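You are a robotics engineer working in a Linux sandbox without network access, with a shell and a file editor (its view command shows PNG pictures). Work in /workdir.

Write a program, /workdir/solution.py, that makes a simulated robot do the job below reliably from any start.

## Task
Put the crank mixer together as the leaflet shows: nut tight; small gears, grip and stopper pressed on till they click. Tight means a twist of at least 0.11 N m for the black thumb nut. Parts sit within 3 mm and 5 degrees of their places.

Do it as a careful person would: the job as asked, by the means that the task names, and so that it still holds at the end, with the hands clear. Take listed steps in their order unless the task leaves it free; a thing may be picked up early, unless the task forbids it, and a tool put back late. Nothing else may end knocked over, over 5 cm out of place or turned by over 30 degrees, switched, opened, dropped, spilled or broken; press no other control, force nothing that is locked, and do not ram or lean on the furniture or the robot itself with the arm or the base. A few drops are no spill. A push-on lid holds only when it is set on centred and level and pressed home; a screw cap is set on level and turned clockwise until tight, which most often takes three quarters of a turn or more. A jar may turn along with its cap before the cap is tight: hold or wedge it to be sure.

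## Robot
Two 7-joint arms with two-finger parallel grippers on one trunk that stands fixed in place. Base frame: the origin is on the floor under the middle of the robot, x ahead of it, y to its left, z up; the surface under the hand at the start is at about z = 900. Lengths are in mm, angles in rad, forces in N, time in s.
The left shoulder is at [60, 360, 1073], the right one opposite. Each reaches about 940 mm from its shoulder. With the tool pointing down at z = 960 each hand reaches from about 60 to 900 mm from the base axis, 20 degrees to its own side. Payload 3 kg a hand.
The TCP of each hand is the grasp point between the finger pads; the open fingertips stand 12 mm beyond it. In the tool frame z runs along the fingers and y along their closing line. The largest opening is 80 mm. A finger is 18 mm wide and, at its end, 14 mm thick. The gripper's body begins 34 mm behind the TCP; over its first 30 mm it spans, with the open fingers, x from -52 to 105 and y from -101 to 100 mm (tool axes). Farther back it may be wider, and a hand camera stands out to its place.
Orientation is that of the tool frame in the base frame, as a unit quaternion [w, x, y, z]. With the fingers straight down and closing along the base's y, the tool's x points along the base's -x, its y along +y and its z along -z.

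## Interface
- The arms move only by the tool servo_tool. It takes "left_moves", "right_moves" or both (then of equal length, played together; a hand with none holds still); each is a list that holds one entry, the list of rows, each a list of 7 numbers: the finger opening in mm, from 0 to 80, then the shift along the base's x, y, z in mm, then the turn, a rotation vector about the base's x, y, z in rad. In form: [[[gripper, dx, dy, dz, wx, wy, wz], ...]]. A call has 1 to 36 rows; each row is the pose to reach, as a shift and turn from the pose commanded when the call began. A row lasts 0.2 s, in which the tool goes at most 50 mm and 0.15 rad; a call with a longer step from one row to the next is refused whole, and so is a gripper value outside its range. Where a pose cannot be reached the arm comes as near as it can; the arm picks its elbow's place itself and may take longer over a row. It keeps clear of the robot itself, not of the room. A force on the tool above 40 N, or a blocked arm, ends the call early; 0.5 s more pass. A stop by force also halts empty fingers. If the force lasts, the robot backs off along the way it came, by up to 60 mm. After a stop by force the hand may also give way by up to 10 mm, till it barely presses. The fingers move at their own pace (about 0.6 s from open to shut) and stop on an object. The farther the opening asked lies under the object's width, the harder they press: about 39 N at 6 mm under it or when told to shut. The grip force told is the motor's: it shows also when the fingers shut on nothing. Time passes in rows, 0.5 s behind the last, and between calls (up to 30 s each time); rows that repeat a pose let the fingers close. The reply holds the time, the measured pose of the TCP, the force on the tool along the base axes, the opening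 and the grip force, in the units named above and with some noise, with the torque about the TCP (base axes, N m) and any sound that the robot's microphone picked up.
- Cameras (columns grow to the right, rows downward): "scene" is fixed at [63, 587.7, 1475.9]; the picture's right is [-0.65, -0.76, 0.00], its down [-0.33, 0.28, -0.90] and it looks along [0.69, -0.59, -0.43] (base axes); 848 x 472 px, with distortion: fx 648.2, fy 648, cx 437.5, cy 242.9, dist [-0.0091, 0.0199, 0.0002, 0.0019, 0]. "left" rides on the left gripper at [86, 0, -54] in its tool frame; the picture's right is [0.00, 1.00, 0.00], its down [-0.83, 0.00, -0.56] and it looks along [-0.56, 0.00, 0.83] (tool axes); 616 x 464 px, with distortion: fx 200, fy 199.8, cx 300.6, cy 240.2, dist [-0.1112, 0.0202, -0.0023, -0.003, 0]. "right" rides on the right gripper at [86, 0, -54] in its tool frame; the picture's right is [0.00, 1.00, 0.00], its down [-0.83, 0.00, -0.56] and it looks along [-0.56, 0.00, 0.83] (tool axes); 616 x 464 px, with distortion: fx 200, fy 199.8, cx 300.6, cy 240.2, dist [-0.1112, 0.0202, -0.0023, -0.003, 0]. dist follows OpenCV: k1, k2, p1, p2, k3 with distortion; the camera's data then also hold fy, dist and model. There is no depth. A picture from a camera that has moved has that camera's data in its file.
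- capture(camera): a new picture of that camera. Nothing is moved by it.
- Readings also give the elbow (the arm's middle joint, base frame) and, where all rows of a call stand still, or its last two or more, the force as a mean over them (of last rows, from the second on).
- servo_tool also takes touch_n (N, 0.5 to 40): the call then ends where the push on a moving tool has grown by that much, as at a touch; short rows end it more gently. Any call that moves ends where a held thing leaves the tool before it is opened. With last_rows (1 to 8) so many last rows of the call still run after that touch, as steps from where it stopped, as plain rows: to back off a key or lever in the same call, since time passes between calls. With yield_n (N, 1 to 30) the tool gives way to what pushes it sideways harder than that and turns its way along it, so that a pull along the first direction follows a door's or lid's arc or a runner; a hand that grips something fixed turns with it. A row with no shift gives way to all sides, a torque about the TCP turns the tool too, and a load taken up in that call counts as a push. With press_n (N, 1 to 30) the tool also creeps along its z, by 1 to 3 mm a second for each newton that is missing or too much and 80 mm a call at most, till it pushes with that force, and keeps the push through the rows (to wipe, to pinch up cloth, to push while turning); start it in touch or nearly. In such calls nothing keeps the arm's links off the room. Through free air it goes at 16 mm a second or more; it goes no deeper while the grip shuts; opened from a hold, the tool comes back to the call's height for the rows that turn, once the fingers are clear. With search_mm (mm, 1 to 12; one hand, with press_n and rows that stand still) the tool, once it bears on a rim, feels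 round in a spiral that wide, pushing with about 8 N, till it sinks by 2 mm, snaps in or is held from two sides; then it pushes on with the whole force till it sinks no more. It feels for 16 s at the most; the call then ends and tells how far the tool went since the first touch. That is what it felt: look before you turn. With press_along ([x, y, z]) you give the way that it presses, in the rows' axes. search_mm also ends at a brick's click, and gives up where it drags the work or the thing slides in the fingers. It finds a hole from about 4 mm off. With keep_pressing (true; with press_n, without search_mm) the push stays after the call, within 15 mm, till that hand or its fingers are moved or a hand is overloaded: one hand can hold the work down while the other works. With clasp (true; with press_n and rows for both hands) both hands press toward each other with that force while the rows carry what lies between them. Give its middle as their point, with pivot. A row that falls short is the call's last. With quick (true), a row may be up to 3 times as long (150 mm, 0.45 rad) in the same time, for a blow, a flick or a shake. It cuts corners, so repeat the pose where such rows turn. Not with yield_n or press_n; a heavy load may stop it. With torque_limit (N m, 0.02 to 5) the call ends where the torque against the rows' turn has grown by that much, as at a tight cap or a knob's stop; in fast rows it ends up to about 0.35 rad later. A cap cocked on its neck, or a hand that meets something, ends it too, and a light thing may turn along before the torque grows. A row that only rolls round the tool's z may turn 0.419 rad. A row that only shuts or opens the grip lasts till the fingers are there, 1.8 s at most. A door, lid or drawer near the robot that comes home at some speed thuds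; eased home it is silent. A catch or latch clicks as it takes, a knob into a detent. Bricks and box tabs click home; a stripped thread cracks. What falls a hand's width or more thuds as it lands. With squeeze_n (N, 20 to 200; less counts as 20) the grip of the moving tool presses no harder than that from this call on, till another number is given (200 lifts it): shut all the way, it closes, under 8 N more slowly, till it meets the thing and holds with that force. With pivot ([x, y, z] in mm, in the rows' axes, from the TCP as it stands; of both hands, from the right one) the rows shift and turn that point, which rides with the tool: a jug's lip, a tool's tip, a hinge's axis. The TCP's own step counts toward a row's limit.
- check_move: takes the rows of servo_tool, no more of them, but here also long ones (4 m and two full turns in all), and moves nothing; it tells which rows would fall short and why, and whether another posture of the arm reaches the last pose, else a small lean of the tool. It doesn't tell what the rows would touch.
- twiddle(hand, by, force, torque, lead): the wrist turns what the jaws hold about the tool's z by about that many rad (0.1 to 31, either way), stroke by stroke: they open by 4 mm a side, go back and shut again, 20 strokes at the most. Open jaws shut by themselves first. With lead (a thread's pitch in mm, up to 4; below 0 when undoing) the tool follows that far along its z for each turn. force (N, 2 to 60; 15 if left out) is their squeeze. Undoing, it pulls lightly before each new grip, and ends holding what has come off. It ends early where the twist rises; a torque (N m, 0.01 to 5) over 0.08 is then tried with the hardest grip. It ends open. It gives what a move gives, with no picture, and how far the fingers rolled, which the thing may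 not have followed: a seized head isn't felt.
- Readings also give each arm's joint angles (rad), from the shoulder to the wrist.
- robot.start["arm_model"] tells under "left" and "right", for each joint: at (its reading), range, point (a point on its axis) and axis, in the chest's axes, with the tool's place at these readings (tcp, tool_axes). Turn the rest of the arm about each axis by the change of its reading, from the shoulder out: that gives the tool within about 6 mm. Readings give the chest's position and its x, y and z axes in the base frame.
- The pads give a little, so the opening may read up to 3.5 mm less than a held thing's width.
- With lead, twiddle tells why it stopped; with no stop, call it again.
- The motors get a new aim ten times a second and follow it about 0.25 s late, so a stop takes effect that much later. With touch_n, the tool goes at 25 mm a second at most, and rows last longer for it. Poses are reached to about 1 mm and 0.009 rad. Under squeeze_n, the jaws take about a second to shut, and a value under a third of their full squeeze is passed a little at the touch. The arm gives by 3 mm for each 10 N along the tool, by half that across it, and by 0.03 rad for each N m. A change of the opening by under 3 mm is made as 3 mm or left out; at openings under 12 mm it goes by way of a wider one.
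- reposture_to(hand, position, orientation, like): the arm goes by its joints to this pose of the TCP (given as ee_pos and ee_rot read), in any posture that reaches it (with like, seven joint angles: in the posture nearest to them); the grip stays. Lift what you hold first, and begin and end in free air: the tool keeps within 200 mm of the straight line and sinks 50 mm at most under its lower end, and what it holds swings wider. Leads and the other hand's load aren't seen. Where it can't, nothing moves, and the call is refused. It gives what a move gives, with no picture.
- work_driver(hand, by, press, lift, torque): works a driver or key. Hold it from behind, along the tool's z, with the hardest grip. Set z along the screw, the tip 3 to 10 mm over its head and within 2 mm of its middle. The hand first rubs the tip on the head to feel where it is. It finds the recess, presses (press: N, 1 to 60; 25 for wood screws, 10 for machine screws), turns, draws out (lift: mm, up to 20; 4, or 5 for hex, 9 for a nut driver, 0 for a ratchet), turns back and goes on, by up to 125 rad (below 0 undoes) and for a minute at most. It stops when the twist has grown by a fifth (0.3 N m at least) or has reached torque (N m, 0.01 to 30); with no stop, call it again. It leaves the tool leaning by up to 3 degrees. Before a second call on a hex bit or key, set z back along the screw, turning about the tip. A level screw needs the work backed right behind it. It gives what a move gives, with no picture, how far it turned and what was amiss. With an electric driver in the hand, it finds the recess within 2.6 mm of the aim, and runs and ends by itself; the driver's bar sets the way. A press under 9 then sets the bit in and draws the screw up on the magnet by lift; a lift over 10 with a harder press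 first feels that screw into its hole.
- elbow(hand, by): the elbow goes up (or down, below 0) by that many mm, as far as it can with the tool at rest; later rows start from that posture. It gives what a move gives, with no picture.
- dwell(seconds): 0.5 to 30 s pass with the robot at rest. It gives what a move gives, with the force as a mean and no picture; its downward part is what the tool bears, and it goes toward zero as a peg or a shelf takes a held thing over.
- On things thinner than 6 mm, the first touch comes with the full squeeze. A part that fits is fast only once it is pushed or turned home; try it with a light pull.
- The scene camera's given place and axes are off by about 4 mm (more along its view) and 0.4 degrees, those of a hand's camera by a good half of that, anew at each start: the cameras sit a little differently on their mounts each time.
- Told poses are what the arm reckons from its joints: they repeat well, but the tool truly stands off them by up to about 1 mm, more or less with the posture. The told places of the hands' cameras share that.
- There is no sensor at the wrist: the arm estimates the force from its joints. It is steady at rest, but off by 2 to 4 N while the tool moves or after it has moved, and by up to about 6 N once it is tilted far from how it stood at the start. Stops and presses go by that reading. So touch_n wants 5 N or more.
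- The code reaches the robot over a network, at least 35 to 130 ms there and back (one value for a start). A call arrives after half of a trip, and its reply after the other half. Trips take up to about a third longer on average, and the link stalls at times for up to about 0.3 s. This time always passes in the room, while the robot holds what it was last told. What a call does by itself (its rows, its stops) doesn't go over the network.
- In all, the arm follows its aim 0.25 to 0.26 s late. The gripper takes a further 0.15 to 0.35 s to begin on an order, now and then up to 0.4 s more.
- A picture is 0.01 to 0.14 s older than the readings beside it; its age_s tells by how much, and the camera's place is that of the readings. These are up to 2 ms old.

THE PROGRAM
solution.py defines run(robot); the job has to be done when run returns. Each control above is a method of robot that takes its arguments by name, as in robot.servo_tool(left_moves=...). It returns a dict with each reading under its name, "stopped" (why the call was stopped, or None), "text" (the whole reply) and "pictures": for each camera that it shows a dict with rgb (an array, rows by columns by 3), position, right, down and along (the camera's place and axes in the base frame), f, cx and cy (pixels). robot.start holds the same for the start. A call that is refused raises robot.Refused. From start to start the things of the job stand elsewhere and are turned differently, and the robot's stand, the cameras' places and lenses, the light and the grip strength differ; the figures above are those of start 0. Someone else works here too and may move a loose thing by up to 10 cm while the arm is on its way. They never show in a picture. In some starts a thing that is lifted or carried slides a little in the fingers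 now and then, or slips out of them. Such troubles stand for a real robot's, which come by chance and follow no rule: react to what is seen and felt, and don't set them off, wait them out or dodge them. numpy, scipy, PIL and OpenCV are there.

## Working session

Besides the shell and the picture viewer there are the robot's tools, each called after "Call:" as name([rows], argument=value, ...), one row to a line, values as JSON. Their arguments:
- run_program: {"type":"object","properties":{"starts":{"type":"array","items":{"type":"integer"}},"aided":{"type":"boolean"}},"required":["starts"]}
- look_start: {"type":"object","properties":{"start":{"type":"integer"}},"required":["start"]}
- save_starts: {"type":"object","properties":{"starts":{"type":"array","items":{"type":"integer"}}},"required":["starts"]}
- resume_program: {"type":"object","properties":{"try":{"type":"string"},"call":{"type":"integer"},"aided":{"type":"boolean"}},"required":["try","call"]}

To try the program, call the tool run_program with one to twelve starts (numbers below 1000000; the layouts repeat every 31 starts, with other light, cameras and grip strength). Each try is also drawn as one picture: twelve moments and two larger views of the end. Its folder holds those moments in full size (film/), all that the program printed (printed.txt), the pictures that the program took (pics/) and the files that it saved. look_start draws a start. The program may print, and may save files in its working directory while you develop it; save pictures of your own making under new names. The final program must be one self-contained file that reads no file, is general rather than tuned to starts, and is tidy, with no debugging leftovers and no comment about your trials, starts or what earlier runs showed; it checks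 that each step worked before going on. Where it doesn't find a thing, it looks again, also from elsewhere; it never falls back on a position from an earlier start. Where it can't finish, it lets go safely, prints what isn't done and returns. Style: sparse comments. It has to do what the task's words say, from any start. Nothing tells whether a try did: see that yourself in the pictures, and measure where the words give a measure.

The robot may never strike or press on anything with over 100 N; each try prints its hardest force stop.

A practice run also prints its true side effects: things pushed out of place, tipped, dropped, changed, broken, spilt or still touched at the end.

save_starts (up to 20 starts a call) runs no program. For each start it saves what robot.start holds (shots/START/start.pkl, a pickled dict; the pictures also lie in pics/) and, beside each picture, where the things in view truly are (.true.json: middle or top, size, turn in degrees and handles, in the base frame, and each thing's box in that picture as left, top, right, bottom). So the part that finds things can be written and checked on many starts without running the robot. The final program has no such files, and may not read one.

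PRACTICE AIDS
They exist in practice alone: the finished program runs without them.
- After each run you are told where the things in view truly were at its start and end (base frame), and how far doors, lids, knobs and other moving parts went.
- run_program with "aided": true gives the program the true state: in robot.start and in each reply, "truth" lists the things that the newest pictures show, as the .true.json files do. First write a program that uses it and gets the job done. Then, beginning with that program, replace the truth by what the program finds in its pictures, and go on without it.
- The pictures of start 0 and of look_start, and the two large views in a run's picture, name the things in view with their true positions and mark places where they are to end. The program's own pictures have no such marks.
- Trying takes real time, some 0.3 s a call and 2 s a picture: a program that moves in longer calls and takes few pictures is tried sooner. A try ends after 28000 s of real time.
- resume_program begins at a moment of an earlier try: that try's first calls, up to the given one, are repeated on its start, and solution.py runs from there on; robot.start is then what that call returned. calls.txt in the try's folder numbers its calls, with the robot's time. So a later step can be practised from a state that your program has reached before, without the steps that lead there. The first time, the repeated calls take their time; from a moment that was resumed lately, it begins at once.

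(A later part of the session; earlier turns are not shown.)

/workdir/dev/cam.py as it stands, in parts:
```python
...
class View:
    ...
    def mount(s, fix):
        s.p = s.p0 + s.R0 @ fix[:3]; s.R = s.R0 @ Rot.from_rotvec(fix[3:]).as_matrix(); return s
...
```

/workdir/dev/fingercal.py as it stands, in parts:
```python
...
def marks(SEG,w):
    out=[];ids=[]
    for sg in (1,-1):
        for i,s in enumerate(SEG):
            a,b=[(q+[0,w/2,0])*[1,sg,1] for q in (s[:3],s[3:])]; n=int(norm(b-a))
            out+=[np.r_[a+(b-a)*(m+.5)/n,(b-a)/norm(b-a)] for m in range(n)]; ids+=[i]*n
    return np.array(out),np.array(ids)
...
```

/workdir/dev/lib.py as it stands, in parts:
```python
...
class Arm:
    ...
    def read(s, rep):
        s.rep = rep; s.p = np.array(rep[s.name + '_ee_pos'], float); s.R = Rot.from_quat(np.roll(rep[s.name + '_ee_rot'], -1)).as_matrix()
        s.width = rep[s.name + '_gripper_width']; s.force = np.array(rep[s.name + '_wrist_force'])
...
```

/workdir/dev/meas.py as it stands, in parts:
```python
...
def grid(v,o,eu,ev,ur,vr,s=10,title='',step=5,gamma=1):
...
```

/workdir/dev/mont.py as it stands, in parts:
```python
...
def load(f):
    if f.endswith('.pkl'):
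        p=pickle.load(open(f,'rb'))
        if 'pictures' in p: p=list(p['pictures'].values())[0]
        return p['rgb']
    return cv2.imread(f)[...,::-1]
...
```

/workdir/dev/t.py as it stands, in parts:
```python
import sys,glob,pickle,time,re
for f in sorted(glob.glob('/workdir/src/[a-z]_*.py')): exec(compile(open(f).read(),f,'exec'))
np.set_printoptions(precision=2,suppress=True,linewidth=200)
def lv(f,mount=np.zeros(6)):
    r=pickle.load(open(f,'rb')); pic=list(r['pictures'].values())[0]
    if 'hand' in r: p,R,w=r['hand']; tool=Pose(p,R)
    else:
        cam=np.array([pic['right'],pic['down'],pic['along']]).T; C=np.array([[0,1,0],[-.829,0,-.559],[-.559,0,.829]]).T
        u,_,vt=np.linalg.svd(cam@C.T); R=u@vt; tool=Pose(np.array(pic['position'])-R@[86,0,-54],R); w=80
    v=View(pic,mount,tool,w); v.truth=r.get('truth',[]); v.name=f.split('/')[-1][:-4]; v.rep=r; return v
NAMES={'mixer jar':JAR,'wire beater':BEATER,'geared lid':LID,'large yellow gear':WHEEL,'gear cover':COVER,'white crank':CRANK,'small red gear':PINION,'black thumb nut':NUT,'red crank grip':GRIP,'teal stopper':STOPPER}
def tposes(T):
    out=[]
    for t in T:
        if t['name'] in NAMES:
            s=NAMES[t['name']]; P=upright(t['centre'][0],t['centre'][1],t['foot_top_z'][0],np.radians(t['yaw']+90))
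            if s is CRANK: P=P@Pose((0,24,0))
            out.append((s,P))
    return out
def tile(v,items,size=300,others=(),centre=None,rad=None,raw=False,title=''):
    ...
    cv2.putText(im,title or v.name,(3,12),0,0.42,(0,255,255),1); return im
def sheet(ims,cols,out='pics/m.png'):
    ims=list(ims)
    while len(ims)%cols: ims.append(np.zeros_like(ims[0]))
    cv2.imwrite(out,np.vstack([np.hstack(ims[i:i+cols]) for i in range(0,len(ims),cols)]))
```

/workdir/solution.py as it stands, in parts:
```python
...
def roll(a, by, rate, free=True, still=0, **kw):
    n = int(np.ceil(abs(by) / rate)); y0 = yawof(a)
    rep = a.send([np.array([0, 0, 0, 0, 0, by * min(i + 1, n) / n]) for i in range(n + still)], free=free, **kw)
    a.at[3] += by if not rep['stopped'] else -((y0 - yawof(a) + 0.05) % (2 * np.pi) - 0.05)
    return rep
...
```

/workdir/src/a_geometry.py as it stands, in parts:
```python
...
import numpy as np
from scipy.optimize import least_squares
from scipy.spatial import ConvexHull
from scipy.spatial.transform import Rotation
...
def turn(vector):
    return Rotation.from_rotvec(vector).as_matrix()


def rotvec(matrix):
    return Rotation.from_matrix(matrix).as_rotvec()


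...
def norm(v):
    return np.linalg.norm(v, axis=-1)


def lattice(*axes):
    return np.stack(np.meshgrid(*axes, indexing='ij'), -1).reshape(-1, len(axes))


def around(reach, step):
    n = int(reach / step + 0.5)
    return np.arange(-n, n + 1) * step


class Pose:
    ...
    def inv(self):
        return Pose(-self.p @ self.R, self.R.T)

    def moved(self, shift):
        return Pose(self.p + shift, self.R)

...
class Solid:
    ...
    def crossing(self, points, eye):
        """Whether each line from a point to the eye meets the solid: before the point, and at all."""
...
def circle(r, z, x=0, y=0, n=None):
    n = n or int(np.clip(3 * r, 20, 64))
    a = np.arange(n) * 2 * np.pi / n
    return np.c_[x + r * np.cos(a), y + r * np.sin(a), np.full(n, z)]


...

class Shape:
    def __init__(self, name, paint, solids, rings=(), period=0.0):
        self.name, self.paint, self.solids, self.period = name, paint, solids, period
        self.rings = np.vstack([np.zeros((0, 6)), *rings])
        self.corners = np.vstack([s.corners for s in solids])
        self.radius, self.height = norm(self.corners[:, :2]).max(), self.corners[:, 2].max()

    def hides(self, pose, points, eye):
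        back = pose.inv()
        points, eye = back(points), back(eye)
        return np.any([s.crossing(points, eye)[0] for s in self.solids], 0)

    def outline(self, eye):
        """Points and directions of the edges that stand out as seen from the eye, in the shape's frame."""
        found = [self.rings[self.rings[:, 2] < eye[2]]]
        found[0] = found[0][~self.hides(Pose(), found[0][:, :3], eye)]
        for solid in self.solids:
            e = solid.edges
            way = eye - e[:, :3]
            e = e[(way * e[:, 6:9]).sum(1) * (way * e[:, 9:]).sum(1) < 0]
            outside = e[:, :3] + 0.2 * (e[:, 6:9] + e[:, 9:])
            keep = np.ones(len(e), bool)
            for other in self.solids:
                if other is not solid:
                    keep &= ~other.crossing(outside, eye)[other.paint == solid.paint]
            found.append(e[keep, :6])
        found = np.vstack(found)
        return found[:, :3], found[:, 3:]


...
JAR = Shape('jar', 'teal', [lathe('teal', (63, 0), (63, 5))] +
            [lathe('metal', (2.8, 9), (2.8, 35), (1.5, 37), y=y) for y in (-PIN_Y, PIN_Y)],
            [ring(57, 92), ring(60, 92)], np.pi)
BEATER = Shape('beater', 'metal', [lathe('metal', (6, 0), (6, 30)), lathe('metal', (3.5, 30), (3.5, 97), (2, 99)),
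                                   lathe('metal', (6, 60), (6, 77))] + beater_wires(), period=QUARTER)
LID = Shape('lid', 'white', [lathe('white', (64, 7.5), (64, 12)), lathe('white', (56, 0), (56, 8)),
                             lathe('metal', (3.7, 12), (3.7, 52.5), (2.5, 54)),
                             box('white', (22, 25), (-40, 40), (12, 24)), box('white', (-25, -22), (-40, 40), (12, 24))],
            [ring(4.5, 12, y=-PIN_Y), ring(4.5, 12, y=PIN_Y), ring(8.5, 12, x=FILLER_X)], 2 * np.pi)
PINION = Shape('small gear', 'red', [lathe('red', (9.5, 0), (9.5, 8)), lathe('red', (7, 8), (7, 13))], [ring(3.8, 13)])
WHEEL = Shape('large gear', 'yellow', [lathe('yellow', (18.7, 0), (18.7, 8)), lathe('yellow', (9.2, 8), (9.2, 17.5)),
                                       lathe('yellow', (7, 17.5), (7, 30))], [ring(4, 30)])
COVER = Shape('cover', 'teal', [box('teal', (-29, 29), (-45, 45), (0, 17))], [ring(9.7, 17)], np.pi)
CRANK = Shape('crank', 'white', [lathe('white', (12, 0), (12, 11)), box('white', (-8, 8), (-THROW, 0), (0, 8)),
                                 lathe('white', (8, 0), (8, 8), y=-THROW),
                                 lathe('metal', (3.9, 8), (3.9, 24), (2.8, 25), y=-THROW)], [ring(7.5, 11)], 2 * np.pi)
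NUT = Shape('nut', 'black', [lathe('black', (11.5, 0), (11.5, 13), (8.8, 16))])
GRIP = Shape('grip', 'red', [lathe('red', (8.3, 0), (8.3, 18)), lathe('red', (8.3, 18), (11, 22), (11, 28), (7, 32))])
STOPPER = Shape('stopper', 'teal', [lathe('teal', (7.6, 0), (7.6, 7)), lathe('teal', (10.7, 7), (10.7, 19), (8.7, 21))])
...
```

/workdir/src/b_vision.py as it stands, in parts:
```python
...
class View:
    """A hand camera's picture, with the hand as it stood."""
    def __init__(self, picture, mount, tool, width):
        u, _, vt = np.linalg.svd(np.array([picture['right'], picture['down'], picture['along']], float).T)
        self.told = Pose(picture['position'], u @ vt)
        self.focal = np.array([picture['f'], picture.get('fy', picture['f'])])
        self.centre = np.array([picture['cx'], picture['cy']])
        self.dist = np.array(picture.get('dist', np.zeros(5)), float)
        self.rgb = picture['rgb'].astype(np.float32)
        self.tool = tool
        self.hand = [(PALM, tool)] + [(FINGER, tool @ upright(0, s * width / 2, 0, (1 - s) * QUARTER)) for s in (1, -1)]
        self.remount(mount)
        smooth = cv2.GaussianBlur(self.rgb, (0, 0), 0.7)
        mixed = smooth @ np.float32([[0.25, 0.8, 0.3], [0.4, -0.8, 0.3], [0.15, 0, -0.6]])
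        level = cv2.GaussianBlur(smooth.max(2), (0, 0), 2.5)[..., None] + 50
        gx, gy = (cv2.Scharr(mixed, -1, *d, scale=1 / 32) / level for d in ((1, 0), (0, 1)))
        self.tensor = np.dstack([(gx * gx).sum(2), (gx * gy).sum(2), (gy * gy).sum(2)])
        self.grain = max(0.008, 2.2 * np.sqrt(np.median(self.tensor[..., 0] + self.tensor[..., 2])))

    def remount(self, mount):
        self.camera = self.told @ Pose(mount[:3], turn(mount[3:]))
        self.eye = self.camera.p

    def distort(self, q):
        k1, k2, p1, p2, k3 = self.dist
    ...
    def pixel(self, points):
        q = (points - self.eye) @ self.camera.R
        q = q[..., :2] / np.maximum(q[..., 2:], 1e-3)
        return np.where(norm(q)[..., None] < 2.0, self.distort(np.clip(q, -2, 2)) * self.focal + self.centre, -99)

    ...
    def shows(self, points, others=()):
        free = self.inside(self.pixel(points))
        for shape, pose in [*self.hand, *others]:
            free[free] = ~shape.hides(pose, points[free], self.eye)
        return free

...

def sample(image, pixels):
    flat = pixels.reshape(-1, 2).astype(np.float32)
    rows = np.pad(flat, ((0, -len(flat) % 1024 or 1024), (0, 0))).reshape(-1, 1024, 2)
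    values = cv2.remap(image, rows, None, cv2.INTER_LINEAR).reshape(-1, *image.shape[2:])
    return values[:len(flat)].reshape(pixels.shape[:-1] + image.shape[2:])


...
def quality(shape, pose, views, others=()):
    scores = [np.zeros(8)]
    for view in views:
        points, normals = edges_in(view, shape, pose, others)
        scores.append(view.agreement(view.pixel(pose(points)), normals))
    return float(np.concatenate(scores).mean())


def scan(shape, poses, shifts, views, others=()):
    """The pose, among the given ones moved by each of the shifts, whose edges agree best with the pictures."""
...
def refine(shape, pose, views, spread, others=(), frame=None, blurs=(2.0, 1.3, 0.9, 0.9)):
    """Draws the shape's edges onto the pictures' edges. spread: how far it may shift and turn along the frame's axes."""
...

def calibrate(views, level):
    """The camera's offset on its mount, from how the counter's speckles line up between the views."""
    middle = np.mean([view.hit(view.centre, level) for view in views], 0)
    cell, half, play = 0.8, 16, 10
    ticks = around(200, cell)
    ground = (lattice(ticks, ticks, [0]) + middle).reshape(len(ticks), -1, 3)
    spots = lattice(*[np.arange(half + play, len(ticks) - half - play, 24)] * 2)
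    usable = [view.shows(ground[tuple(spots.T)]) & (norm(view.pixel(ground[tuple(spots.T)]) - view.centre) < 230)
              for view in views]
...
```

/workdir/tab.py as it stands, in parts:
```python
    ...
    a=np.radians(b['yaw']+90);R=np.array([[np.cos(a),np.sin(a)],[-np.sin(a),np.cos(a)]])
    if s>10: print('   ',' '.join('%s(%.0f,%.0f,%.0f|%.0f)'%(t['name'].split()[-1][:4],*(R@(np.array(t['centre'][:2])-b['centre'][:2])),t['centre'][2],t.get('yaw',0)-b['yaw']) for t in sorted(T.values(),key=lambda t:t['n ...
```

```bash
cd /workdir; python - <<'E'
s=open('src/b_vision.py').read()
s=s[:s.index("def calibrate")]+'''def calibrate(views):
    """Where the camera really sits on its mount, from pictures that show the open fingers."""
    pose, camera = views[0].tool, views[0].told
    for view in views:
        view.camera, view.eye, view.hand = camera, camera.p, []
    for reach, step in ((1.0, 1.0), (0.2, 0.3)):
        shifts = lattice(around(5 * reach, step), around(5 * reach, step), around(10 * reach, 1.5 * step))
        pose = scan(JAWS, [pose], shifts @ camera.R.T, views)
    pose = refine(JAWS, pose, views, (1.3, 1.3, 3, 0.004, 0.004, 0.004), frame=camera)
    print('calib q', round(quality(JAWS, pose, views), 2))  # DEV
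    return camera.inv() @ views[0].tool @ pose.inv() @ camera
'''
s=s.replace('''        self.remount(mount)
''','''        self.camera = self.told @ mount
        self.eye = self.camera.p
''').replace('''    def remount(self, mount):
        self.camera = self.told @ Pose(mount[:3], turn(mount[3:]))
        self.eye = self.camera.p

''','')
open('src/b_vision.py','w').write(s)
s=open('src/a_geometry.py').read()
s=s.replace("from scipy.optimize import least_squares\n","")
s=s.replace('''class Shape:
    def __init__(self, name, paint, solids, rings=(), period=0.0):''','''def line(a, b):
    a, b = np.array(a, float), np.array(b, float)
    n = int(norm(b - a))
    return np.array([np.r_[a + (b - a) * (m + 0.5) / n, (b - a) / norm(b - a)] for m in range(n)])


class Shape:
    """Solids and marks (edges drawn on them). period: the turn after which it looks the same, 0 if it is round."""

    def __init__(self, name, paint, solids, marks=(), period=0.0):''')
s=s.replace('''        self.rings = np.vstack([np.zeros((0, 6)), *rings])
        self.corners = np.vstack([s.corners for s in solids])
''','''        self.marks = np.vstack([np.zeros((0, 6)), *marks])
        self.corners = np.vstack([s.corners for s in solids] + [self.marks[:, :3]])
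''')
s=s.replace('''        return np.any([s.crossing(points, eye)[0] for s in self.solids], 0)''','''        return np.any([np.zeros(len(points))] + [s.crossing(points, eye)[0] for s in self.solids], 0)''')
s=s.replace('''        found = [self.rings[self.rings[:, 2] < eye[2]]]
        found[0] = found[0][~self.hides(Pose(), found[0][:, :3], eye)]
''','''        found = [self.marks[~self.hides(Pose(), self.marks[:, :3], eye)]]
''')
s+='''JAWS = Shape('jaws', 'white', [], [line(np.multiply(a, (1, s, 1)), np.multiply(b, (1, s, 1))) for s in (1, -1) for a, b in (
    ((9, 49.66, -3.5), (9, 49.66, 8.5)), ((9, 54.98, -3.5), (9, 54.98, 8.5)), ((9, 42, 10.38), (9, 53.5, 10.38)),
    ((8, 49, -4.67), (-8, 49, -4.67)), ((-9, 42, -4.73), (-9, 47.5, -4.73)), ((9, 57.3, -6.5), (9, 66, -20)),
    ((9, 67.17, -23), (9, 67.17, -31)), ((-9, 48.59, -6), (-9, 54.39, -17)))])
'''
open('src/a_geometry.py','w').write(s)
E
sed -i 's/def lv(f,mount=np.zeros(6))/def lv(f,mount=Pose())/' dev/t.py
cat >> dev/t.py <<'E'
def mt(m): return np.r_[m.p,np.degrees(rotvec(m.R))]
def startview(n,h,mount=Pose()):
    r=pickle.load(open(f'shots/{n}/start.pkl','rb'))
    v=View(r['pictures'][h],mount,Pose(r[h+'_ee_pos'],Rotation.from_quat(np.roll(r[h+'_ee_rot'],-1)).as_matrix()),80); v.name=f'{n}{h}'; return v
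E
cat > /tmp/a.py <<'E'
exec(open('dev/t.py').read())
F=sorted(glob.glob('runs/011_start0/p*.pkl'))
M={'left':calibrate([lv(F[4]),startview(0,'left')]),'right':calibrate([lv(F[9]),startview(0,'right')])}; print(mt(M['left']),mt(M['right']))
pickle.dump({k:(m.p,m.R) for k,m in M.items()},open('dev/mount011.pkl','wb'))
for n,h in ((7,'left'),(13,'right'),(22,'right'),(16,'right')): print(mt(calibrate([startview(n,h)])))
L=lambda i: lv(F[i],M['left' if 'left' in F[i] else 'right'])
ims=[]
for i,s in ((13,JAR),(14,JAR),(15,BEATER),(19,BEATER),(23,LID),(27,PINION),(32,PINION),(37,WHEEL),(41,COVER),(45,CRANK),(49,NUT),(56,GRIP),(60,STOPPER),(26,LID),(4,BEATER),(17,JAR)):
    v=L(i); T=tposes(v.truth); P=min([p for q,p in T if q is s],key=lambda p:norm(p.p[:2]-v.tool.p[:2])); oth=[(q,p) for q,p in T if p is not P]
    t=time.time(); Q=scan(s,[P.moved([3,-2,0])],lattice(around(6,1),around(6,1),[0]),[v],oth); t1=time.time()
    Q=refine(s,Q,[v],[3,3,0,0,0,0.1 if s.period else 0],oth); t2=time.time()
    Z=refine(s,Q,[v],[3,3,3,0,0,0.1 if s.period else 0],oth)
    print(v.name,s.name,Q.p-P.p,np.degrees(Q.yaw-P.yaw).round(1),'q',round(quality(s,Q,[v],oth),2),'free z',Z.p-P.p,round(t1-t,2),round(t2-t1,2),round(v.grain,3))
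    ims.append(tile(v,[(s,Q)],450,oth))
sheet(ims,4)
E
python /tmp/a.py
```

```text
calib q 0.55
calib q 0.69
[ 1.29 -1.4   1.78  0.02 -0.05 -0.09] [ 3.79  1.8  -1.08  0.08  0.12  0.26]
calib q 0.57
[-3.52  2.85  3.1   0.05 -0.02  0.01]
calib q 0.69
[ 1.45 -4.33 -1.33  0.02 -0.02 -0.07]
calib q 0.65
[ 3.49 -0.34  2.71  0.03  0.05  0.07]
calib q 0.71
[-0.3   0.19 -8.72  0.04  0.   -0.08]
p013_left_jar jar [-1.    0.84  0.  ] 0.2 q 0.38 free z [-1.46  0.97  1.75] 0.01 0.03 0.019
p014_left_jar2 jar [ 0.07 -0.1   0.  ] -0.8 q 0.29 free z [-0.29  0.16  0.69] 0.01 0.03 0.018
p015_left_beater0_pre beater [0.36 0.02 0.  ] -0.1 q 0.28 free z [-1.44  0.99  2.39] 0.01 0.05 0.016
p019_left_beater1_pre beater [ 0.32 -0.25  0.  ] -0.2 q 0.35 free z [ 0.17 -0.17  0.23] 0.01 0.05 0.016
p023_left_lid_pre lid [-0.16  0.26  0.  ] -0.1 q 0.66 free z [-0.23  0.3   0.22] 0.01 0.02 0.017
p027_left_red0_pre small gear [0.21 0.62 0.  ] 0.0 q 0.48 free z [ 0.2  -0.06 -0.7 ] 0.0 0.01 0.016
p032_left_red1_pre small gear [0.04 0.79 0.  ] 0.0 q 0.47 free z [ 0.03 -0.29 -1.14] 0.0 0.01 0.022
p037_left_yellow_pre large gear [0.13 1.27 0.  ] 0.0 q 0.35 free z [ 0.07  0.78 -0.66] 0.0 0.01 0.017
p041_right_cover_pre cover [-0.92 -0.29  0.  ] -0.1 q 0.77 free z [-0.91  0.1  -0.56] 0.0 0.02 0.008
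p045_right_crank_pre crank [-0.71 -0.22  0.  ] -0.2 q 0.68 free z [-0.71 -0.14 -0.12] 0.01 0.02 0.009
p049_right_nut_pre nut [-0.76 -0.32  0.  ] 0.0 q 0.71 free z [-0.67  2.49 -3.48] 0.0 0.01 0.009
p056_right_grip_pre grip [-0.85 -0.87  0.  ] 0.0 q 0.67 free z [-0.82 -0.36 -0.66] 0.0 0.01 0.009
p060_right_stopper_pre stopper [0.61 0.29 0.  ] 0.0 q 0.65 free z [ 2.28  0.24 -1.53] 0.0 0.01 0.008
p026_left_lid_done lid [-0.34  0.36  0.  ] 0.0 q 0.58 free z [-0.41  0.41  0.22] 0.01 0.02 0.019
p004_left_survey beater [-1.32 -0.41  0.  ] -0.1 q 0.18 free z [-1.92 -0.08  0.89] 0.01 0.05 0.027
p017_left_beater0_over jar [0.12 0.76 0.  ] -1.1 q 0.32 free z [-0.26  0.63  1.23] 0.01 0.03 0.017
```

```bash
cd /workdir; cat > /tmp/a.py <<'E'
exec(open('dev/t.py').read())
for n in (0,1,2,3,7,15,27):
    print(n,[mt(v.tool.inv()@v.told) for v in (startview(n,'left'),startview(n,'right'))], startview(n,'left').focal,startview(n,'left').rgb.shape)
F=sorted(glob.glob('runs/011_start0/p*.pkl'))
N={h:startview(0,h).tool.inv()@startview(0,h).told for h in ('left','right')}
for f in F:
    v=lv(f); h='left' if 'left' in f else 'right'; T=v.told@N[h].inv()
    print(v.name,T.p-v.tool.p,np.degrees(rotvec(T.R@v.tool.R.T)))
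E
python /tmp/a.py
```

```text
0 [array([ 85.5 ,   0.2 , -54.7 , -26.79, -26.98,  87.04]), array([ 85.7 ,  -0.2 , -54.6 , -26.85, -26.94,  87.08])] [200.  199.8] (464, 616, 3)
1 [array([ 85.51,  -1.  , -54.53, -26.91, -26.75,  87.07]), array([ 85.5 ,   0.4 , -54.8 , -26.86, -26.73,  87.1 ])] [200.  199.8] (464, 616, 3)
2 [array([ 86.1 ,   0.5 , -54.7 , -26.81, -26.85,  86.98]), array([ 85.69,  -0.46, -54.47, -26.74, -26.87,  86.99])] [200.  199.8] (464, 616, 3)
3 [array([ 86.3 ,   0.2 , -54.5 , -26.79, -26.65,  87.02]), array([ 85.6 ,  -0.3 , -54.8 , -26.82, -26.71,  87.02])] [200.  199.8] (464, 616, 3)
7 [array([ 86.3 ,   0.1 , -54.7 , -26.84, -26.8 ,  87.11]), array([ 85.4 ,  -0.8 , -54.9 , -26.87, -26.8 ,  87.1 ])] [200.  199.8] (464, 616, 3)
15 [array([ 85.7 ,   0.2 , -54.7 , -26.74, -26.73,  87.11]), array([ 85.5 ,  -0.7 , -54.7 , -26.78, -26.67,  87.05])] [200.  199.8] (464, 616, 3)
27 [array([ 85.5 ,   0.53, -54.7 , -26.73, -26.76,  87.09]), array([ 86.1 ,  -0.3 , -54.6 , -26.75, -26.77,  87.17])] [200.  199.8] (464, 616, 3)
p000_left_cal [-0.26  0.23  0.26] [0.11 0.08 0.02]
p001_left_cal [ 0.1  -0.01 -0.09] [-0.08  0.09 -0.01]
p002_left_cal [0.24 0.6  0.08] [ 0.13 -0.04 -0.02]
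p003_left_cal [ 0.05  0.62 -0.43] [ 0.08 -0.02 -0.01]
p004_left_survey [-0.57  0.18 -0.21] [ 0.07 -0.04  0.01]
p005_right_cal [-0.47 -0.19  0.54] [0.01 0.09 0.  ]
p006_right_cal [-0.54  0.39 -0.15] [-0.14  0.08 -0.02]
p007_right_cal [-0.36  0.14 -0.08] [ 0.1  -0.05  0.08]
p008_right_cal [-0.87  0.19  0.36] [-0.06 -0.05  0.03]
p009_right_survey [-0.12 -0.6  -0.53] [ 0.07  0.02 -0.02]
p010_left_jar [ 0.06  0.76 -0.02] [ 0.03 -0.1   0.03]
p011_left_jar2 [-0.09  0.76  0.02] [ 0.07 -0.04  0.1 ]
p012_left_wall [0.04 0.14 0.18] [-0.04  0.09 -0.01]
p013_left_jar [-0.18  0.5   0.19] [-0.01 -0.09  0.08]
p014_left_jar2 [-0.05  0.14 -0.06] [ 0.12 -0.08  0.01]
p015_left_beater0_pre [-0.18  0.35 -0.07] [ 0.09 -0.14 -0.01]
p016_left_beater0_lift [ 0.01  0.44 -0.28] [ 0.1  -0.14 -0.02]
p017_left_beater0_over [-0.09  0.47  0.26] [ 0.18 -0.04  0.11]
p018_left_beater0_done [ 0.11  0.24 -0.54] [ 0.15 -0.13  0.1 ]
p019_left_beater1_pre [-0.11  0.27 -0.06] [ 0.16 -0.06 -0.05]
p020_left_beater1_lift [-0.09  0.38 -0.13] [-0.02 -0.08  0.07]
p021_left_beater1_over [ 0.02  0.25 -0.32] [ 0.11 -0.06  0.07]
p022_left_beater1_done [-0.15  0.31 -0.34] [ 0.12 -0.05  0.  ]
p023_left_lid_pre [-0.22  0.35  0.13] [0.06 0.01 0.01]
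p024_left_lid_lift [-0.26  0.35 -0.03] [0.05 0.05 0.01]
p025_left_lid_over [-0.25  0.2   0.13] [ 0.1  -0.05  0.02]
p026_left_lid_done [-0.21  0.52 -0.22] [0.17 0.01 0.04]
p027_left_red0_pre [0.07 0.45 0.26] [ 0.04 -0.25 -0.11]
p028_left_red0_lift [ 0.26  0.86 -0.24] [ 0.04 -0.14 -0.01]
p029_left_red0_over [ 0.19  0.83 -0.19] [ 0.   -0.17 -0.01]
p030_left_red0_done [ 0.27  0.62 -0.48] [ 0.   -0.13 -0.  ]
p031_left_red0p_done [ 0.63  1.21 -1.35] [ 0.11 -0.08  0.04]
p032_left_red1_pre [ 0.08  0.66 -0.15] [ 0.01 -0.22 -0.08]
p033_left_red1_lift [-0.01  0.65 -0.23] [ 0.07 -0.21 -0.06]
p034_left_red1_over [-0.18  0.57  0.01] [ 0.1  -0.15  0.13]
p035_left_red1_done [ 0.21  0.56 -0.24] [ 0.08 -0.22  0.02]
p036_left_red1p_done [ 0.03  0.68 -0.68] [ 0.11 -0.12  0.04]
p037_left_yellow_pre [-0.06  0.67 -0.21] [ 0.04 -0.17 -0.09]
p038_left_yellow_lift [-0.16  0.78 -0.11] [ 0.03 -0.11 -0.1 ]
p039_left_yellow_over [-0.17  0.71 -0.33] [-0.02 -0.13 -0.02]
p040_left_yellow_done [ 0.33  0.59 -0.09] [ 0.07 -0.19  0.03]
p041_right_cover_pre [-0.75 -0.38 -0.09] [-0.19  0.02 -0.02]
p042_right_cover_lift [-0.61 -0.08 -0.09] [-0.19 -0.01 -0.03]
p043_right_cover_over [-0.59 -0.35 -0.18] [-0.14 -0.03 -0.03]
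p044_right_cover_done [-0.83 -0.06 -0.25] [-0.17 -0.04  0.07]
p045_right_crank_pre [-0.36  0.12 -0.04] [-0.17  0.02  0.07]
p046_right_crank_lift [-0.68 -0.36 -0.25] [-0.17 -0.09  0.04]
p047_right_crank_over [-0.58 -0.47 -0.46] [-0.17 -0.05  0.09]
p048_right_crank_done [-0.51 -0.41 -0.6 ] [-0.21 -0.08  0.07]
p049_right_nut_pre [-0.46 -0.25  0.06] [-0.16  0.    0.08]
p050_right_nut_lift [-0.35 -0.16 -0.23] [-0.12 -0.04 -0.02]
p051_right_nut_over [-0.56 -0.14 -0.4 ] [-0.26 -0.04 -0.02]
p052_right_nut_tw [-0.17 -0.14  0.11] [ 0.12 -0.06  0.02]
p053_right_nut_tw [-0.02 -0.42  0.04] [ 0.08 -0.11  0.11]
p054_right_nut_tw [-0.4  -0.28 -0.06] [-0.25 -0.09  0.07]
p055_right_nut_done [-0.77 -0.13 -0.41] [-0.23 -0.06  0.03]
p056_right_grip_pre [-0.58 -0.31  0.08] [-0.26  0.   -0.03]
p057_right_grip_lift [-0.71 -0.15 -0.24] [-0.12 -0.11  0.03]
p058_right_grip_over [-0.29 -0.43 -0.41] [-0.22 -0.07  0.05]
p059_right_grip_done [-0.68 -0.42  0.05] [-0.19  0.01  0.03]
p060_right_stopper_pre [-0.42  0.19  0.37] [-0.04 -0.    0.09]
p061_right_stopper_lift [-0.54 -0.03  0.01] [-0.03  0.03 -0.03]
p062_right_stopper_over [-0.44  0.13  0.14] [0.07 0.05 0.05]
p063_right_stopper_done [-0.36  0.05 -0.21] [-0.01  0.07  0.02]
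p064_right_end [-0.63  0.16 -0.24] [-0.15  0.11 -0.02]
```

```bash
cd /workdir; cat > /tmp/a.py <<'E'
exec(open('dev/t.py').read())
A=np.array([mt(v.tool.inv()@v.told) for n in range(34) for v in (startview(n,'left'),startview(n,'right'))]); print(A.mean(0),A.std(0)); print(A[::2].mean(0),A[1::2].mean(0))
for run in ('011_start0','013_start0'):
  F=sorted(glob.glob(f'runs/{run}/p*.pkl'))
  for h in ('left','right'):
    A=np.array([mt(v.tool.inv()@v.told) for v in map(lv,[f for f in F if h in f])])
    if len(A): print(h,A.mean(0),A.std(0))
for f in F: v=lv(f); print(v.name,mt(v.tool.inv()@v.told),round(v.tool.R[1,1],2),round(v.tool.R[0,1],2))
r=pickle.load(open('shots/0/start.pkl','rb')); print(r['text'][:1500]); print(lv(F[0]).rep['text'], lv(F[0]).rep['taken'])
E
python /tmp/a.py
```

```text
[ 85.71   0.01 -54.68 -26.81 -26.78  87.08] [0.37 0.38 0.14 0.07 0.08 0.05]
[ 85.64   0.09 -54.65 -26.8  -26.78  87.08] [ 85.77  -0.07 -54.7  -26.81 -26.78  87.07]
left [ 85.91   0.3  -54.6  -26.87 -26.87  87.08] [0.27 0.22 0.31 0.06 0.07 0.06]
right [ 85.81   0.11 -54.71 -26.74 -26.83  87.08] [0.28 0.4  0.25 0.09 0.07 0.05]
right [ 85.76   0.1  -54.72 -26.74 -26.84  87.07] [0.27 0.32 0.22 0.09 0.09 0.04]
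p000_right_spun [ 84.93  -0.26 -54.63 -26.92 -26.69  87.14] -0.66 0.75
p001_right_turn [ 85.39   0.21 -54.64 -26.84 -26.68  87.08] -1.0 0.05
p002_right_turn [ 85.23   0.22 -54.71 -26.67 -26.72  87.13] -0.74 -0.68
p003_right_turn [ 85.31   0.31 -54.65 -26.73 -26.73  87.14] -0.59 -0.81
p004_right_turn [ 85.68   0.35 -54.75 -26.59 -26.76  87.14] -0.03 -1.0
p005_right_turn [ 85.73   0.35 -54.69 -26.65 -26.95  87.05] 0.7 -0.72
p006_right_turn [ 85.83   0.2  -54.85 -26.81 -26.93  87.  ] 0.92 -0.39
p007_right_turn [ 85.94  -0.6  -54.72 -26.85 -26.88  87.05] 1.0 0.0
p008_right_turn [ 85.78  -0.36 -54.85 -26.84 -26.83  87.07] 0.98 0.19
p009_right_after [ 85.8    0.5  -54.9  -26.58 -26.86  87.02] -0.0 -1.0
p010_right_grip_pre [ 85.5    0.1  -55.3  -26.66 -26.78  87.03] 0.01 -1.0
p011_right_grip_lift [ 85.9    0.42 -54.6  -26.67 -26.78  87.01] -0.0 -1.0
p012_right_pin [ 85.7    0.34 -54.5  -26.66 -26.79  87.1 ] -0.0 -1.0
p013_right_grip_over [ 85.8   -0.06 -54.6  -26.66 -26.78  87.11] -0.0 -1.0
p014_right_grip [ 85.62   0.37 -54.82 -26.65 -26.79  87.08] 0.01 -1.0
p015_right_swing [ 86.02   0.51 -54.62 -26.69 -26.92  87.1 ] -0.01 -1.0
p016_right_swing [ 85.72   0.63 -55.02 -26.68 -26.85  87.1 ] -0.0 -1.0
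p017_right_swing [ 85.83   0.38 -54.52 -26.72 -26.79  87.02] 0.01 -1.0
p018_right_grip_done [ 85.89   0.34 -55.29 -26.6  -26.68  87.04] -0.0 -1.0
p019_right_stopper_pre [ 85.99  -0.44 -54.82 -26.84 -26.9   87.08] 1.0 -0.0
p020_right_stopper_lift [ 86.05  -0.08 -54.9  -26.81 -26.93  87.12] 1.0 0.0
p021_right_stopper_over [ 85.88  -0.31 -54.61 -26.86 -26.94  87.  ] 0.99 0.1
p022_right_stopper_done [ 86.02  -0.22 -54.51 -26.84 -26.92  87.09] 0.99 0.11
p023_right_end [ 85.88   0.11 -54.39 -26.71 -26.94  87.05] 0.88 -0.48
p024_right_more [ 85.92   0.1  -54.73 -26.76 -26.81  87.11] 0.62 -0.79
p025_right_more [ 86.21   0.29 -54.85 -26.74 -26.96  87.03] 0.82 -0.57
p026_right_more [ 85.98  -0.26 -54.46 -26.76 -27.    87.02] 0.95 -0.3
p027_right_more [ 85.75  -0.14 -54.43 -26.81 -26.89  87.07] 1.0 -0.0
p028_right_more [ 85.75  -0.14 -54.43 -26.81 -26.89  87.07] 1.0 -0.0
clock: 0.0
left_ee_pos: [537.4, 204.4, 1254.1]
left_ee_rot: [0.0, 0.0, 1.0, 0.0]
left_wrist_force: [0.0, 0.0, 0.0]
left_moment: [0.0, 0.0, 0.0]
left_gripper_width: 80.0
left_grip_force: 0.0
left_joint angles: [0.188, -0.176, 0.113, 1.798, 0.021, 1.518, 0.298]
left_elbow: [83.1, 346.1, 1397.9]
right_ee_pos: [584.7, -225.6, 1236.7]
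right_ee_rot: [0.0, 0.0, 1.0, 0.0]
right_wrist_force: [0.0, 0.0, 0.0]
right_moment: [0.0, 0.0, 0.0]
right_gripper_width: 80.0
right_grip_force: 0.1
right_joint angles: [0.147, -0.058, 0.099, 1.712, 0.005, 1.487, 0.246]
right_elbow: [122.0, -343.0, 1393.0]
chest position: [0.1, -0.0, 1072.9]
chest axes: [[1.0, -0.0002, 0.0], [0.0002, 1.0, 0.0], [0.0, 0.0, 1.0]]
taken 
```

```bash
cd /workdir; python - <<'E'
s=open('src/b_vision.py').read()
s=s.replace('''        u, _, vt = np.linalg.svd(np.array([picture['right'], picture['down'], picture['along']], float).T)
        self.told = Pose(picture['position'], u @ vt)
''','')
s=s.replace("self.camera = self.told @ mount","self.camera = tool @ mount")
s=s.replace('''    pose, camera = views[0].tool, views[0].told
''','''    pose, camera = views[0].tool, views[0].camera
''').replace("return camera.inv() @ views[0].tool @ pose.inv() @ camera","return pose.inv() @ camera")
s=s.replace('''def sample(''','''def told_camera(picture):
    u, _, vt = np.linalg.svd(np.array([picture['right'], picture['down'], picture['along']], float).T)
    return Pose(picture['position'], u @ vt)


def sample(''',1)
open('src/b_vision.py','w').write(s)
s=open('dev/t.py').read()
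s=s.replace("def lv(f,mount=Pose())","NOM=Pose([85.75,0,-54.68],turn(np.radians([-26.8,-26.8,87.08])))\ndef lv(f,mount=None)")
s=s[:s.index("        cam=np.array([pic")]+"        tool=told_camera(pic)@NOM.inv(); w=80\n    if mount is None: mount=Pose(*r['mount']) if 'mount' in r else NOM\n"+s[s.index("    v=View(pic,mount"):]
s=s.replace("def startview(n,h,mount=Pose())","def startview(n,h,mount=NOM)")
s=s.replace("v.name=f'{n}{h}'; return v","v.name=f'{n}{h}'; v.truth=json.load(open(f'shots/{n}/pics/000_{h}.true.json')); return v").replace("import sys,","import json,sys,")
s+='''def md(m): return mt(NOM.inv()@m)
'''
open('dev/t.py','w').write(s)
E
ls shots/0 shots/0/pics; head -c 600 shots/0/pics/*left.true.json
```

```text
shots/0:
pics
start.pkl

shots/0/pics:
000_left.json
000_left.png
000_left.true.json
000_right.json
000_right.png
000_right.true.json
000_scene.json
000_scene.png
000_scene.true.json
{"time_s": 0.0, "things": [{"name": "mixer jar", "centre": [710.0, -10.0, 1010.0], "size": [126.0, 126.0, 92.0], "yaw": -90.0, "tilt": 0, "foot_top_z": [964.0, 1056.0], "box": [149, 225, 231, 300]}, {"name": "wire beater", "centre": [835.0, 115.0, 1013.0], "size": [39.0, 39.0, 99.0], "yaw": -90.0, "tilt": 0, "foot_top_z": [964.0, 1063.0], "box": [253, 287, 272, 325]}, {"name": "wire beater", "centre": [750.0, 115.0, 1013.0], "size": [39.0, 39.0, 99.0], "yaw": -90.0, "tilt": 0, "foot_top_z": [964.0, 1063.0], "box": [248, 261, 269, 299]}, {"name": "geared lid", "centre": [780.0, 265.0, 991.0], "
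```

```bash
cd /workdir; sed -i "s/{h}.true.json'))/{h}.true.json'))['things']/" dev/t.py; cat > /tmp/a.py <<'E'
exec(open('dev/t.py').read())
import matplotlib; matplotlib.use('Agg'); import matplotlib.pyplot as plt
Ms={}
fig,ax=plt.subplots(1,3,figsize=(21,8)); col={'jar':'c','lid':'0.6','small gear':'r','large gear':'y','cover':'g','crank':'m','nut':'k','grip':'darkred','stopper':'b'}
W=[]
for n in range(34):
  for h in ('left','right'):
    m=calibrate([startview(n,h)]); Ms[n,h]=(m.p,m.R); v=startview(n,h,m); T=tposes(v.truth)
    B=[t for t in v.truth if t['name']=='pastry board'][0]['centre']
    g=lattice(around(145,10),around(380,10),[0])+[B[0],B[1],964]; g=g[v.shows(g,T)]; px=v.pixel(g); k=(norm(px-v.centre)<220); g=g[k]
    lg=np.log(cv2.GaussianBlur(v.rgb,(0,0),.8)+10); f=lambda P:(lambda c:np.c_[c[:,0]-c[:,1],c[:,2]-c[:,1],c.max(1)])(sample(lg,v.pixel(P)))
    w=f(g); w0=np.median(w,0); W.append(w0); w=w[::25]
    ax[0].plot(*(w-w0)[:,:2].T,'.',c='orange',ms=2); ax[1].plot(*(w-w0)[:,1:].T,'.',c='orange',ms=2);ax[2].plot(*w[:,:2].T,'.',c='orange',ms=2)
    for s,P in T:
        if s is BEATER: continue
        c=s.solids[0].corners; c=c.mean(0)+0.5*(c-c.mean(0)); pts=P(c[::len(c)//4]); pts=pts[v.shows(pts)]
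        if len(pts) and norm(v.pixel(pts[0])-v.centre)<200:
            q=f(pts); ax[2].plot(*q[:,:2].T,'.',c=col[s.name],ms=3); q-=w0; ax[0].plot(*q[:,:2].T,'.',c=col[s.name],ms=3); ax[1].plot(*q[:,1:].T,'.',c=col[s.name],ms=3)
for a in ax: a.grid()
plt.tight_layout(); plt.savefig('pics/m.png',dpi=85); W=np.array(W); print(W.min(0),W.mean(0),W.max(0)); pickle.dump(Ms,open('dev/mounts.pkl','wb'))
E
python /tmp/a.py | sort | uniq -c | tr '\n' ' '
```

```text
Traceback (most recent call last):
  File "/tmp/a.py", line 2, in <module>
    import matplotlib; matplotlib.use('Agg'); import matplotlib.pyplot as plt
    ^^^^^^^^^^^^^^^^^
ModuleNotFoundError: No module named 'matplotlib'
```

View /workdir/pics/m.png

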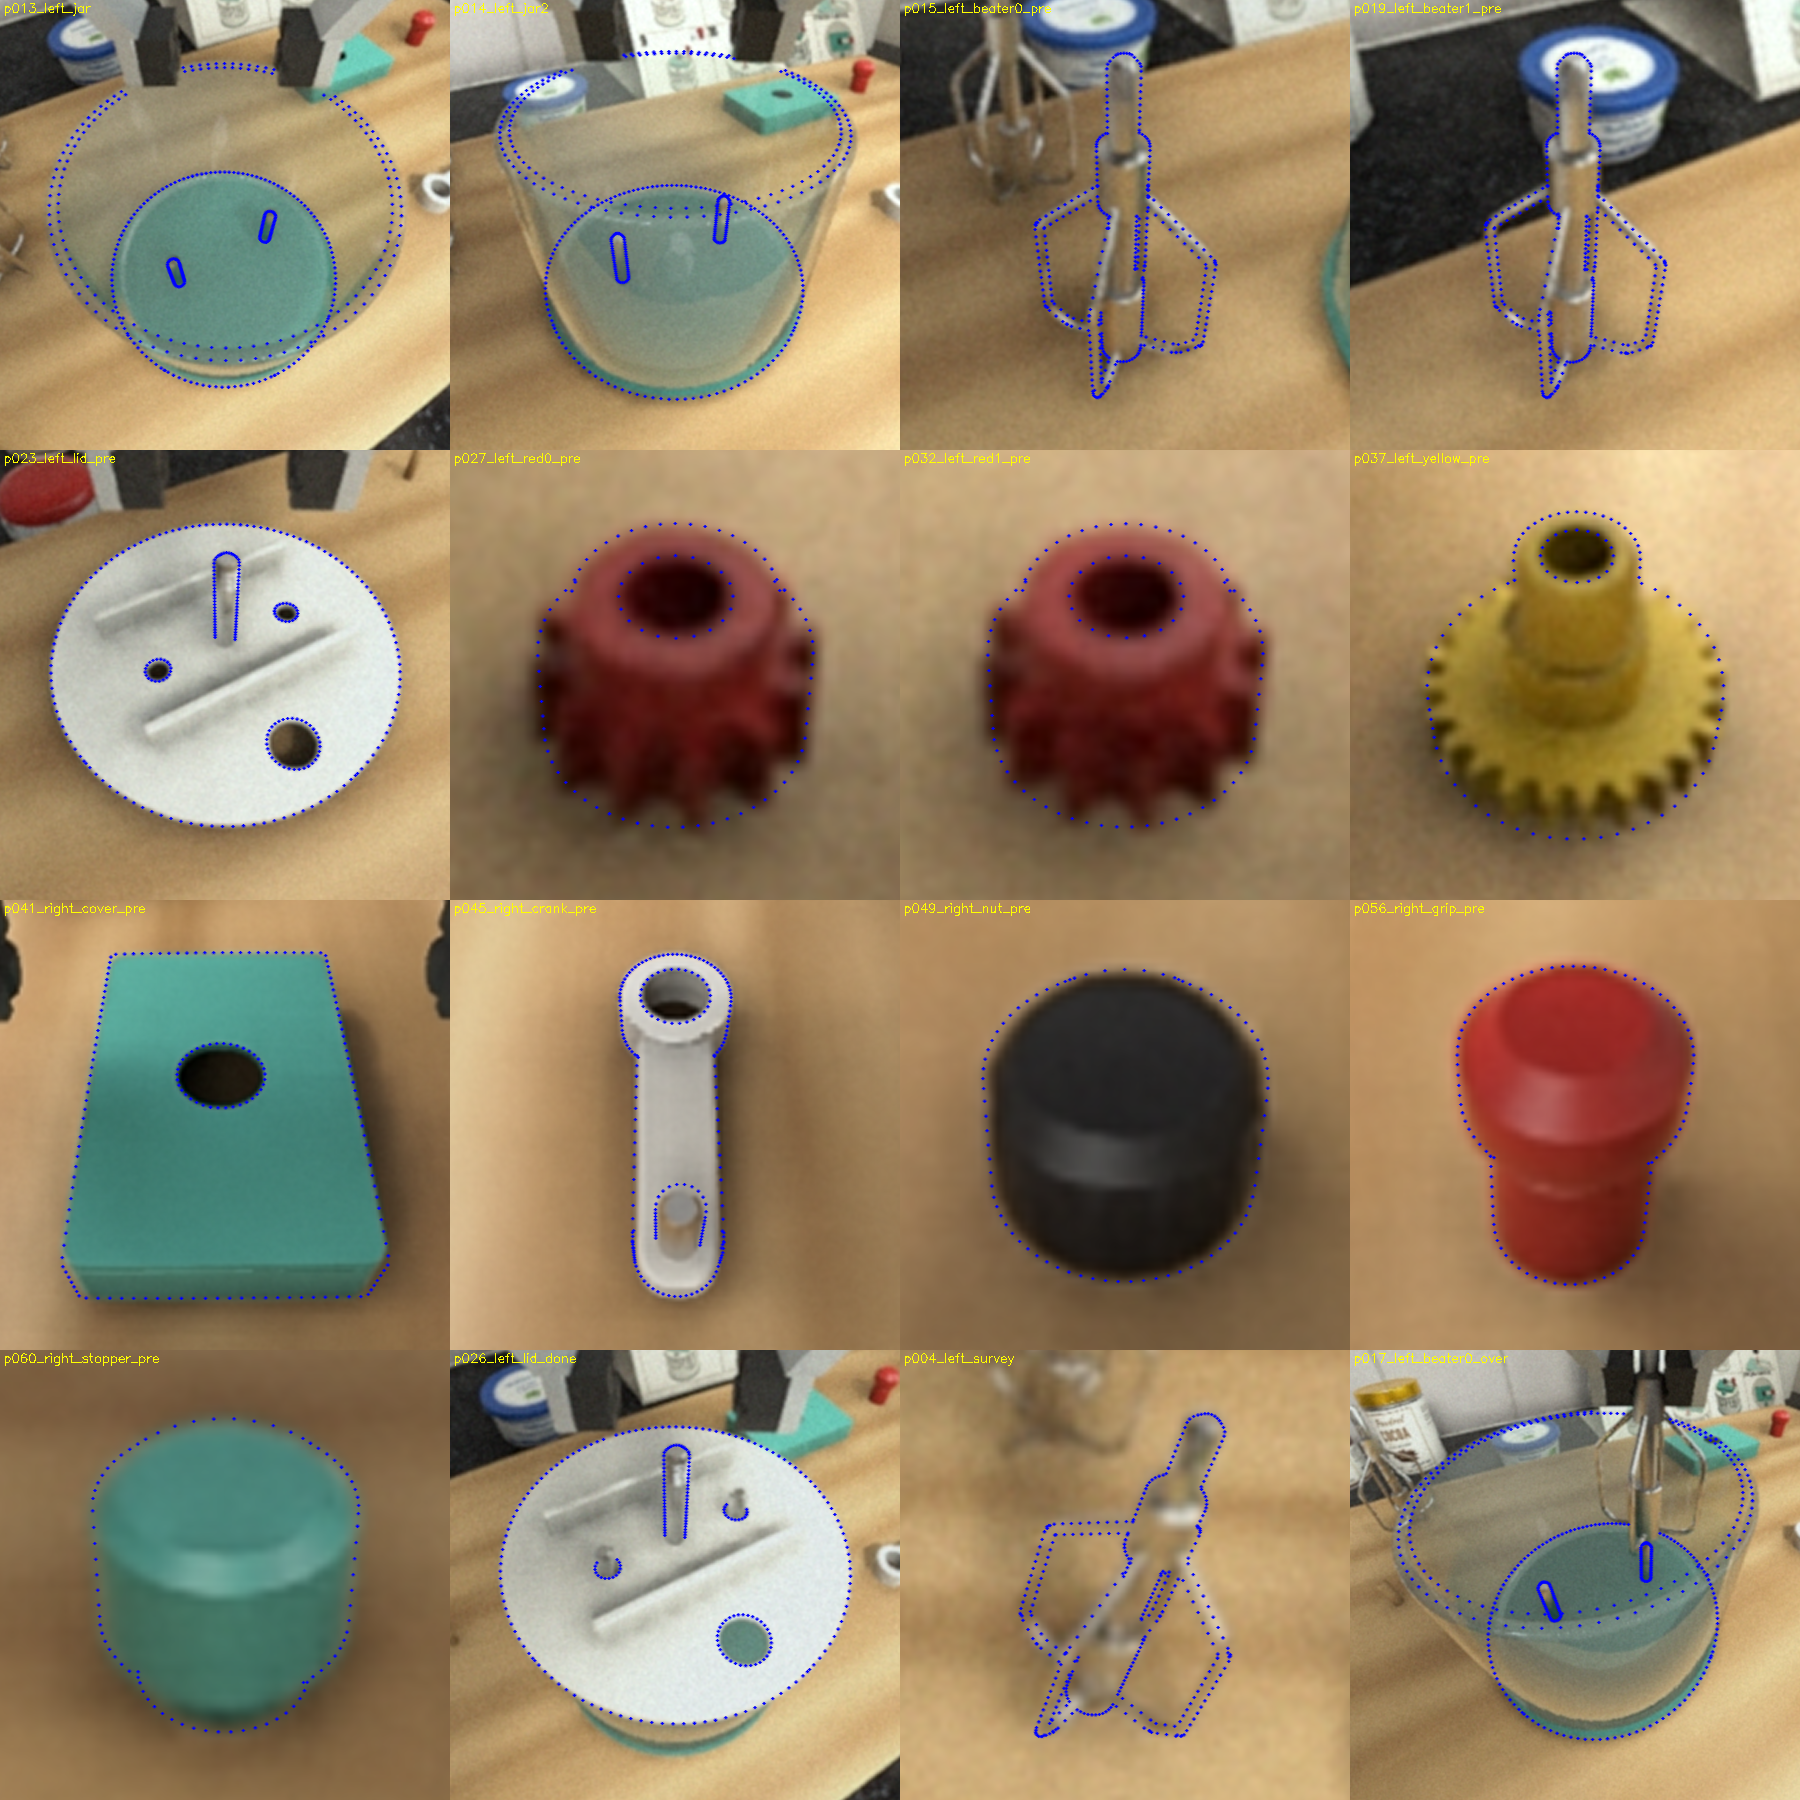

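```bash
cd /workdir; cat >> dev/t.py <<'E'
class Ax:
    def __init__(s,xr,yr,size=640):
        s.im=np.full((size,size,3),255,np.uint8); s.o=np.array([xr[0],yr[1]]); s.k=np.array([size/(xr[1]-xr[0]),-size/(yr[1]-yr[0])])
        for t in np.arange(-4,4,.25):
            x,y=((t-s.o)*s.k).astype(int); cv2.line(s.im,(x,0),(x,size),(220,)*3); cv2.line(s.im,(0,y),(size,y),(220,)*3); cv2.putText(s.im,str(t),(x,size-3),0,.35,(0,0,0)); cv2.putText(s.im,str(t),(0,y),0,.35,(0,0,0))
    def plot(s,x,y,*a,c=(0,0,0),ms=2):
        for q in (np.c_[x,y]-s.o)*s.k: cv2.circle(s.im,tuple(map(int,q)),ms-1,c,-1)
E
sed -i '/import matplotlib/d; s/^fig,ax=.*/ax=[Ax((-1.8,1.6),(-1.6,1.2)),Ax((-1.6,1.2),(-2.2,.8)),Ax((-1.4,1.9),(-2,.7))]; col={"jar":(255,255,0),"lid":(150,150,150),"small gear":(0,0,255),"large gear":(0,200,200),"cover":(0,160,0),"crank":(255,0,255),"nut":(0,0,0),"grip":(0,0,120),"stopper":(255,0,0)}/; s/c=.orange./c=(60,140,255)/g; /a.grid/d; s/plt.tight_layout.*dpi=85);/sheet([a.im for a in ax],3);/' /tmp/a.py; python /tmp/a.py | sort | uniq -c | tr '\n' ' ' | sed 's/calib q//g; s/  */ /g'
```

```text
 1 0.52 2 0.53 3 0.56 1 0.57 1 0.59 1 0.62 1 0.64 1 0.65 2 0.66 3 0.68 3 0.69 3 0.7 1 0.73 Traceback (most recent call last):
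  File "/tmp/a.py", line 8, in <module>
    B=[t for t in v.truth if t['name']=='pastry board'][0]['centre']
      ~~~~~~~~~~~~~~~~~~~~~~~~~~~~~~~~~~~~~~~~~~~~~~~~~^^^
IndexError: list index out of range
```

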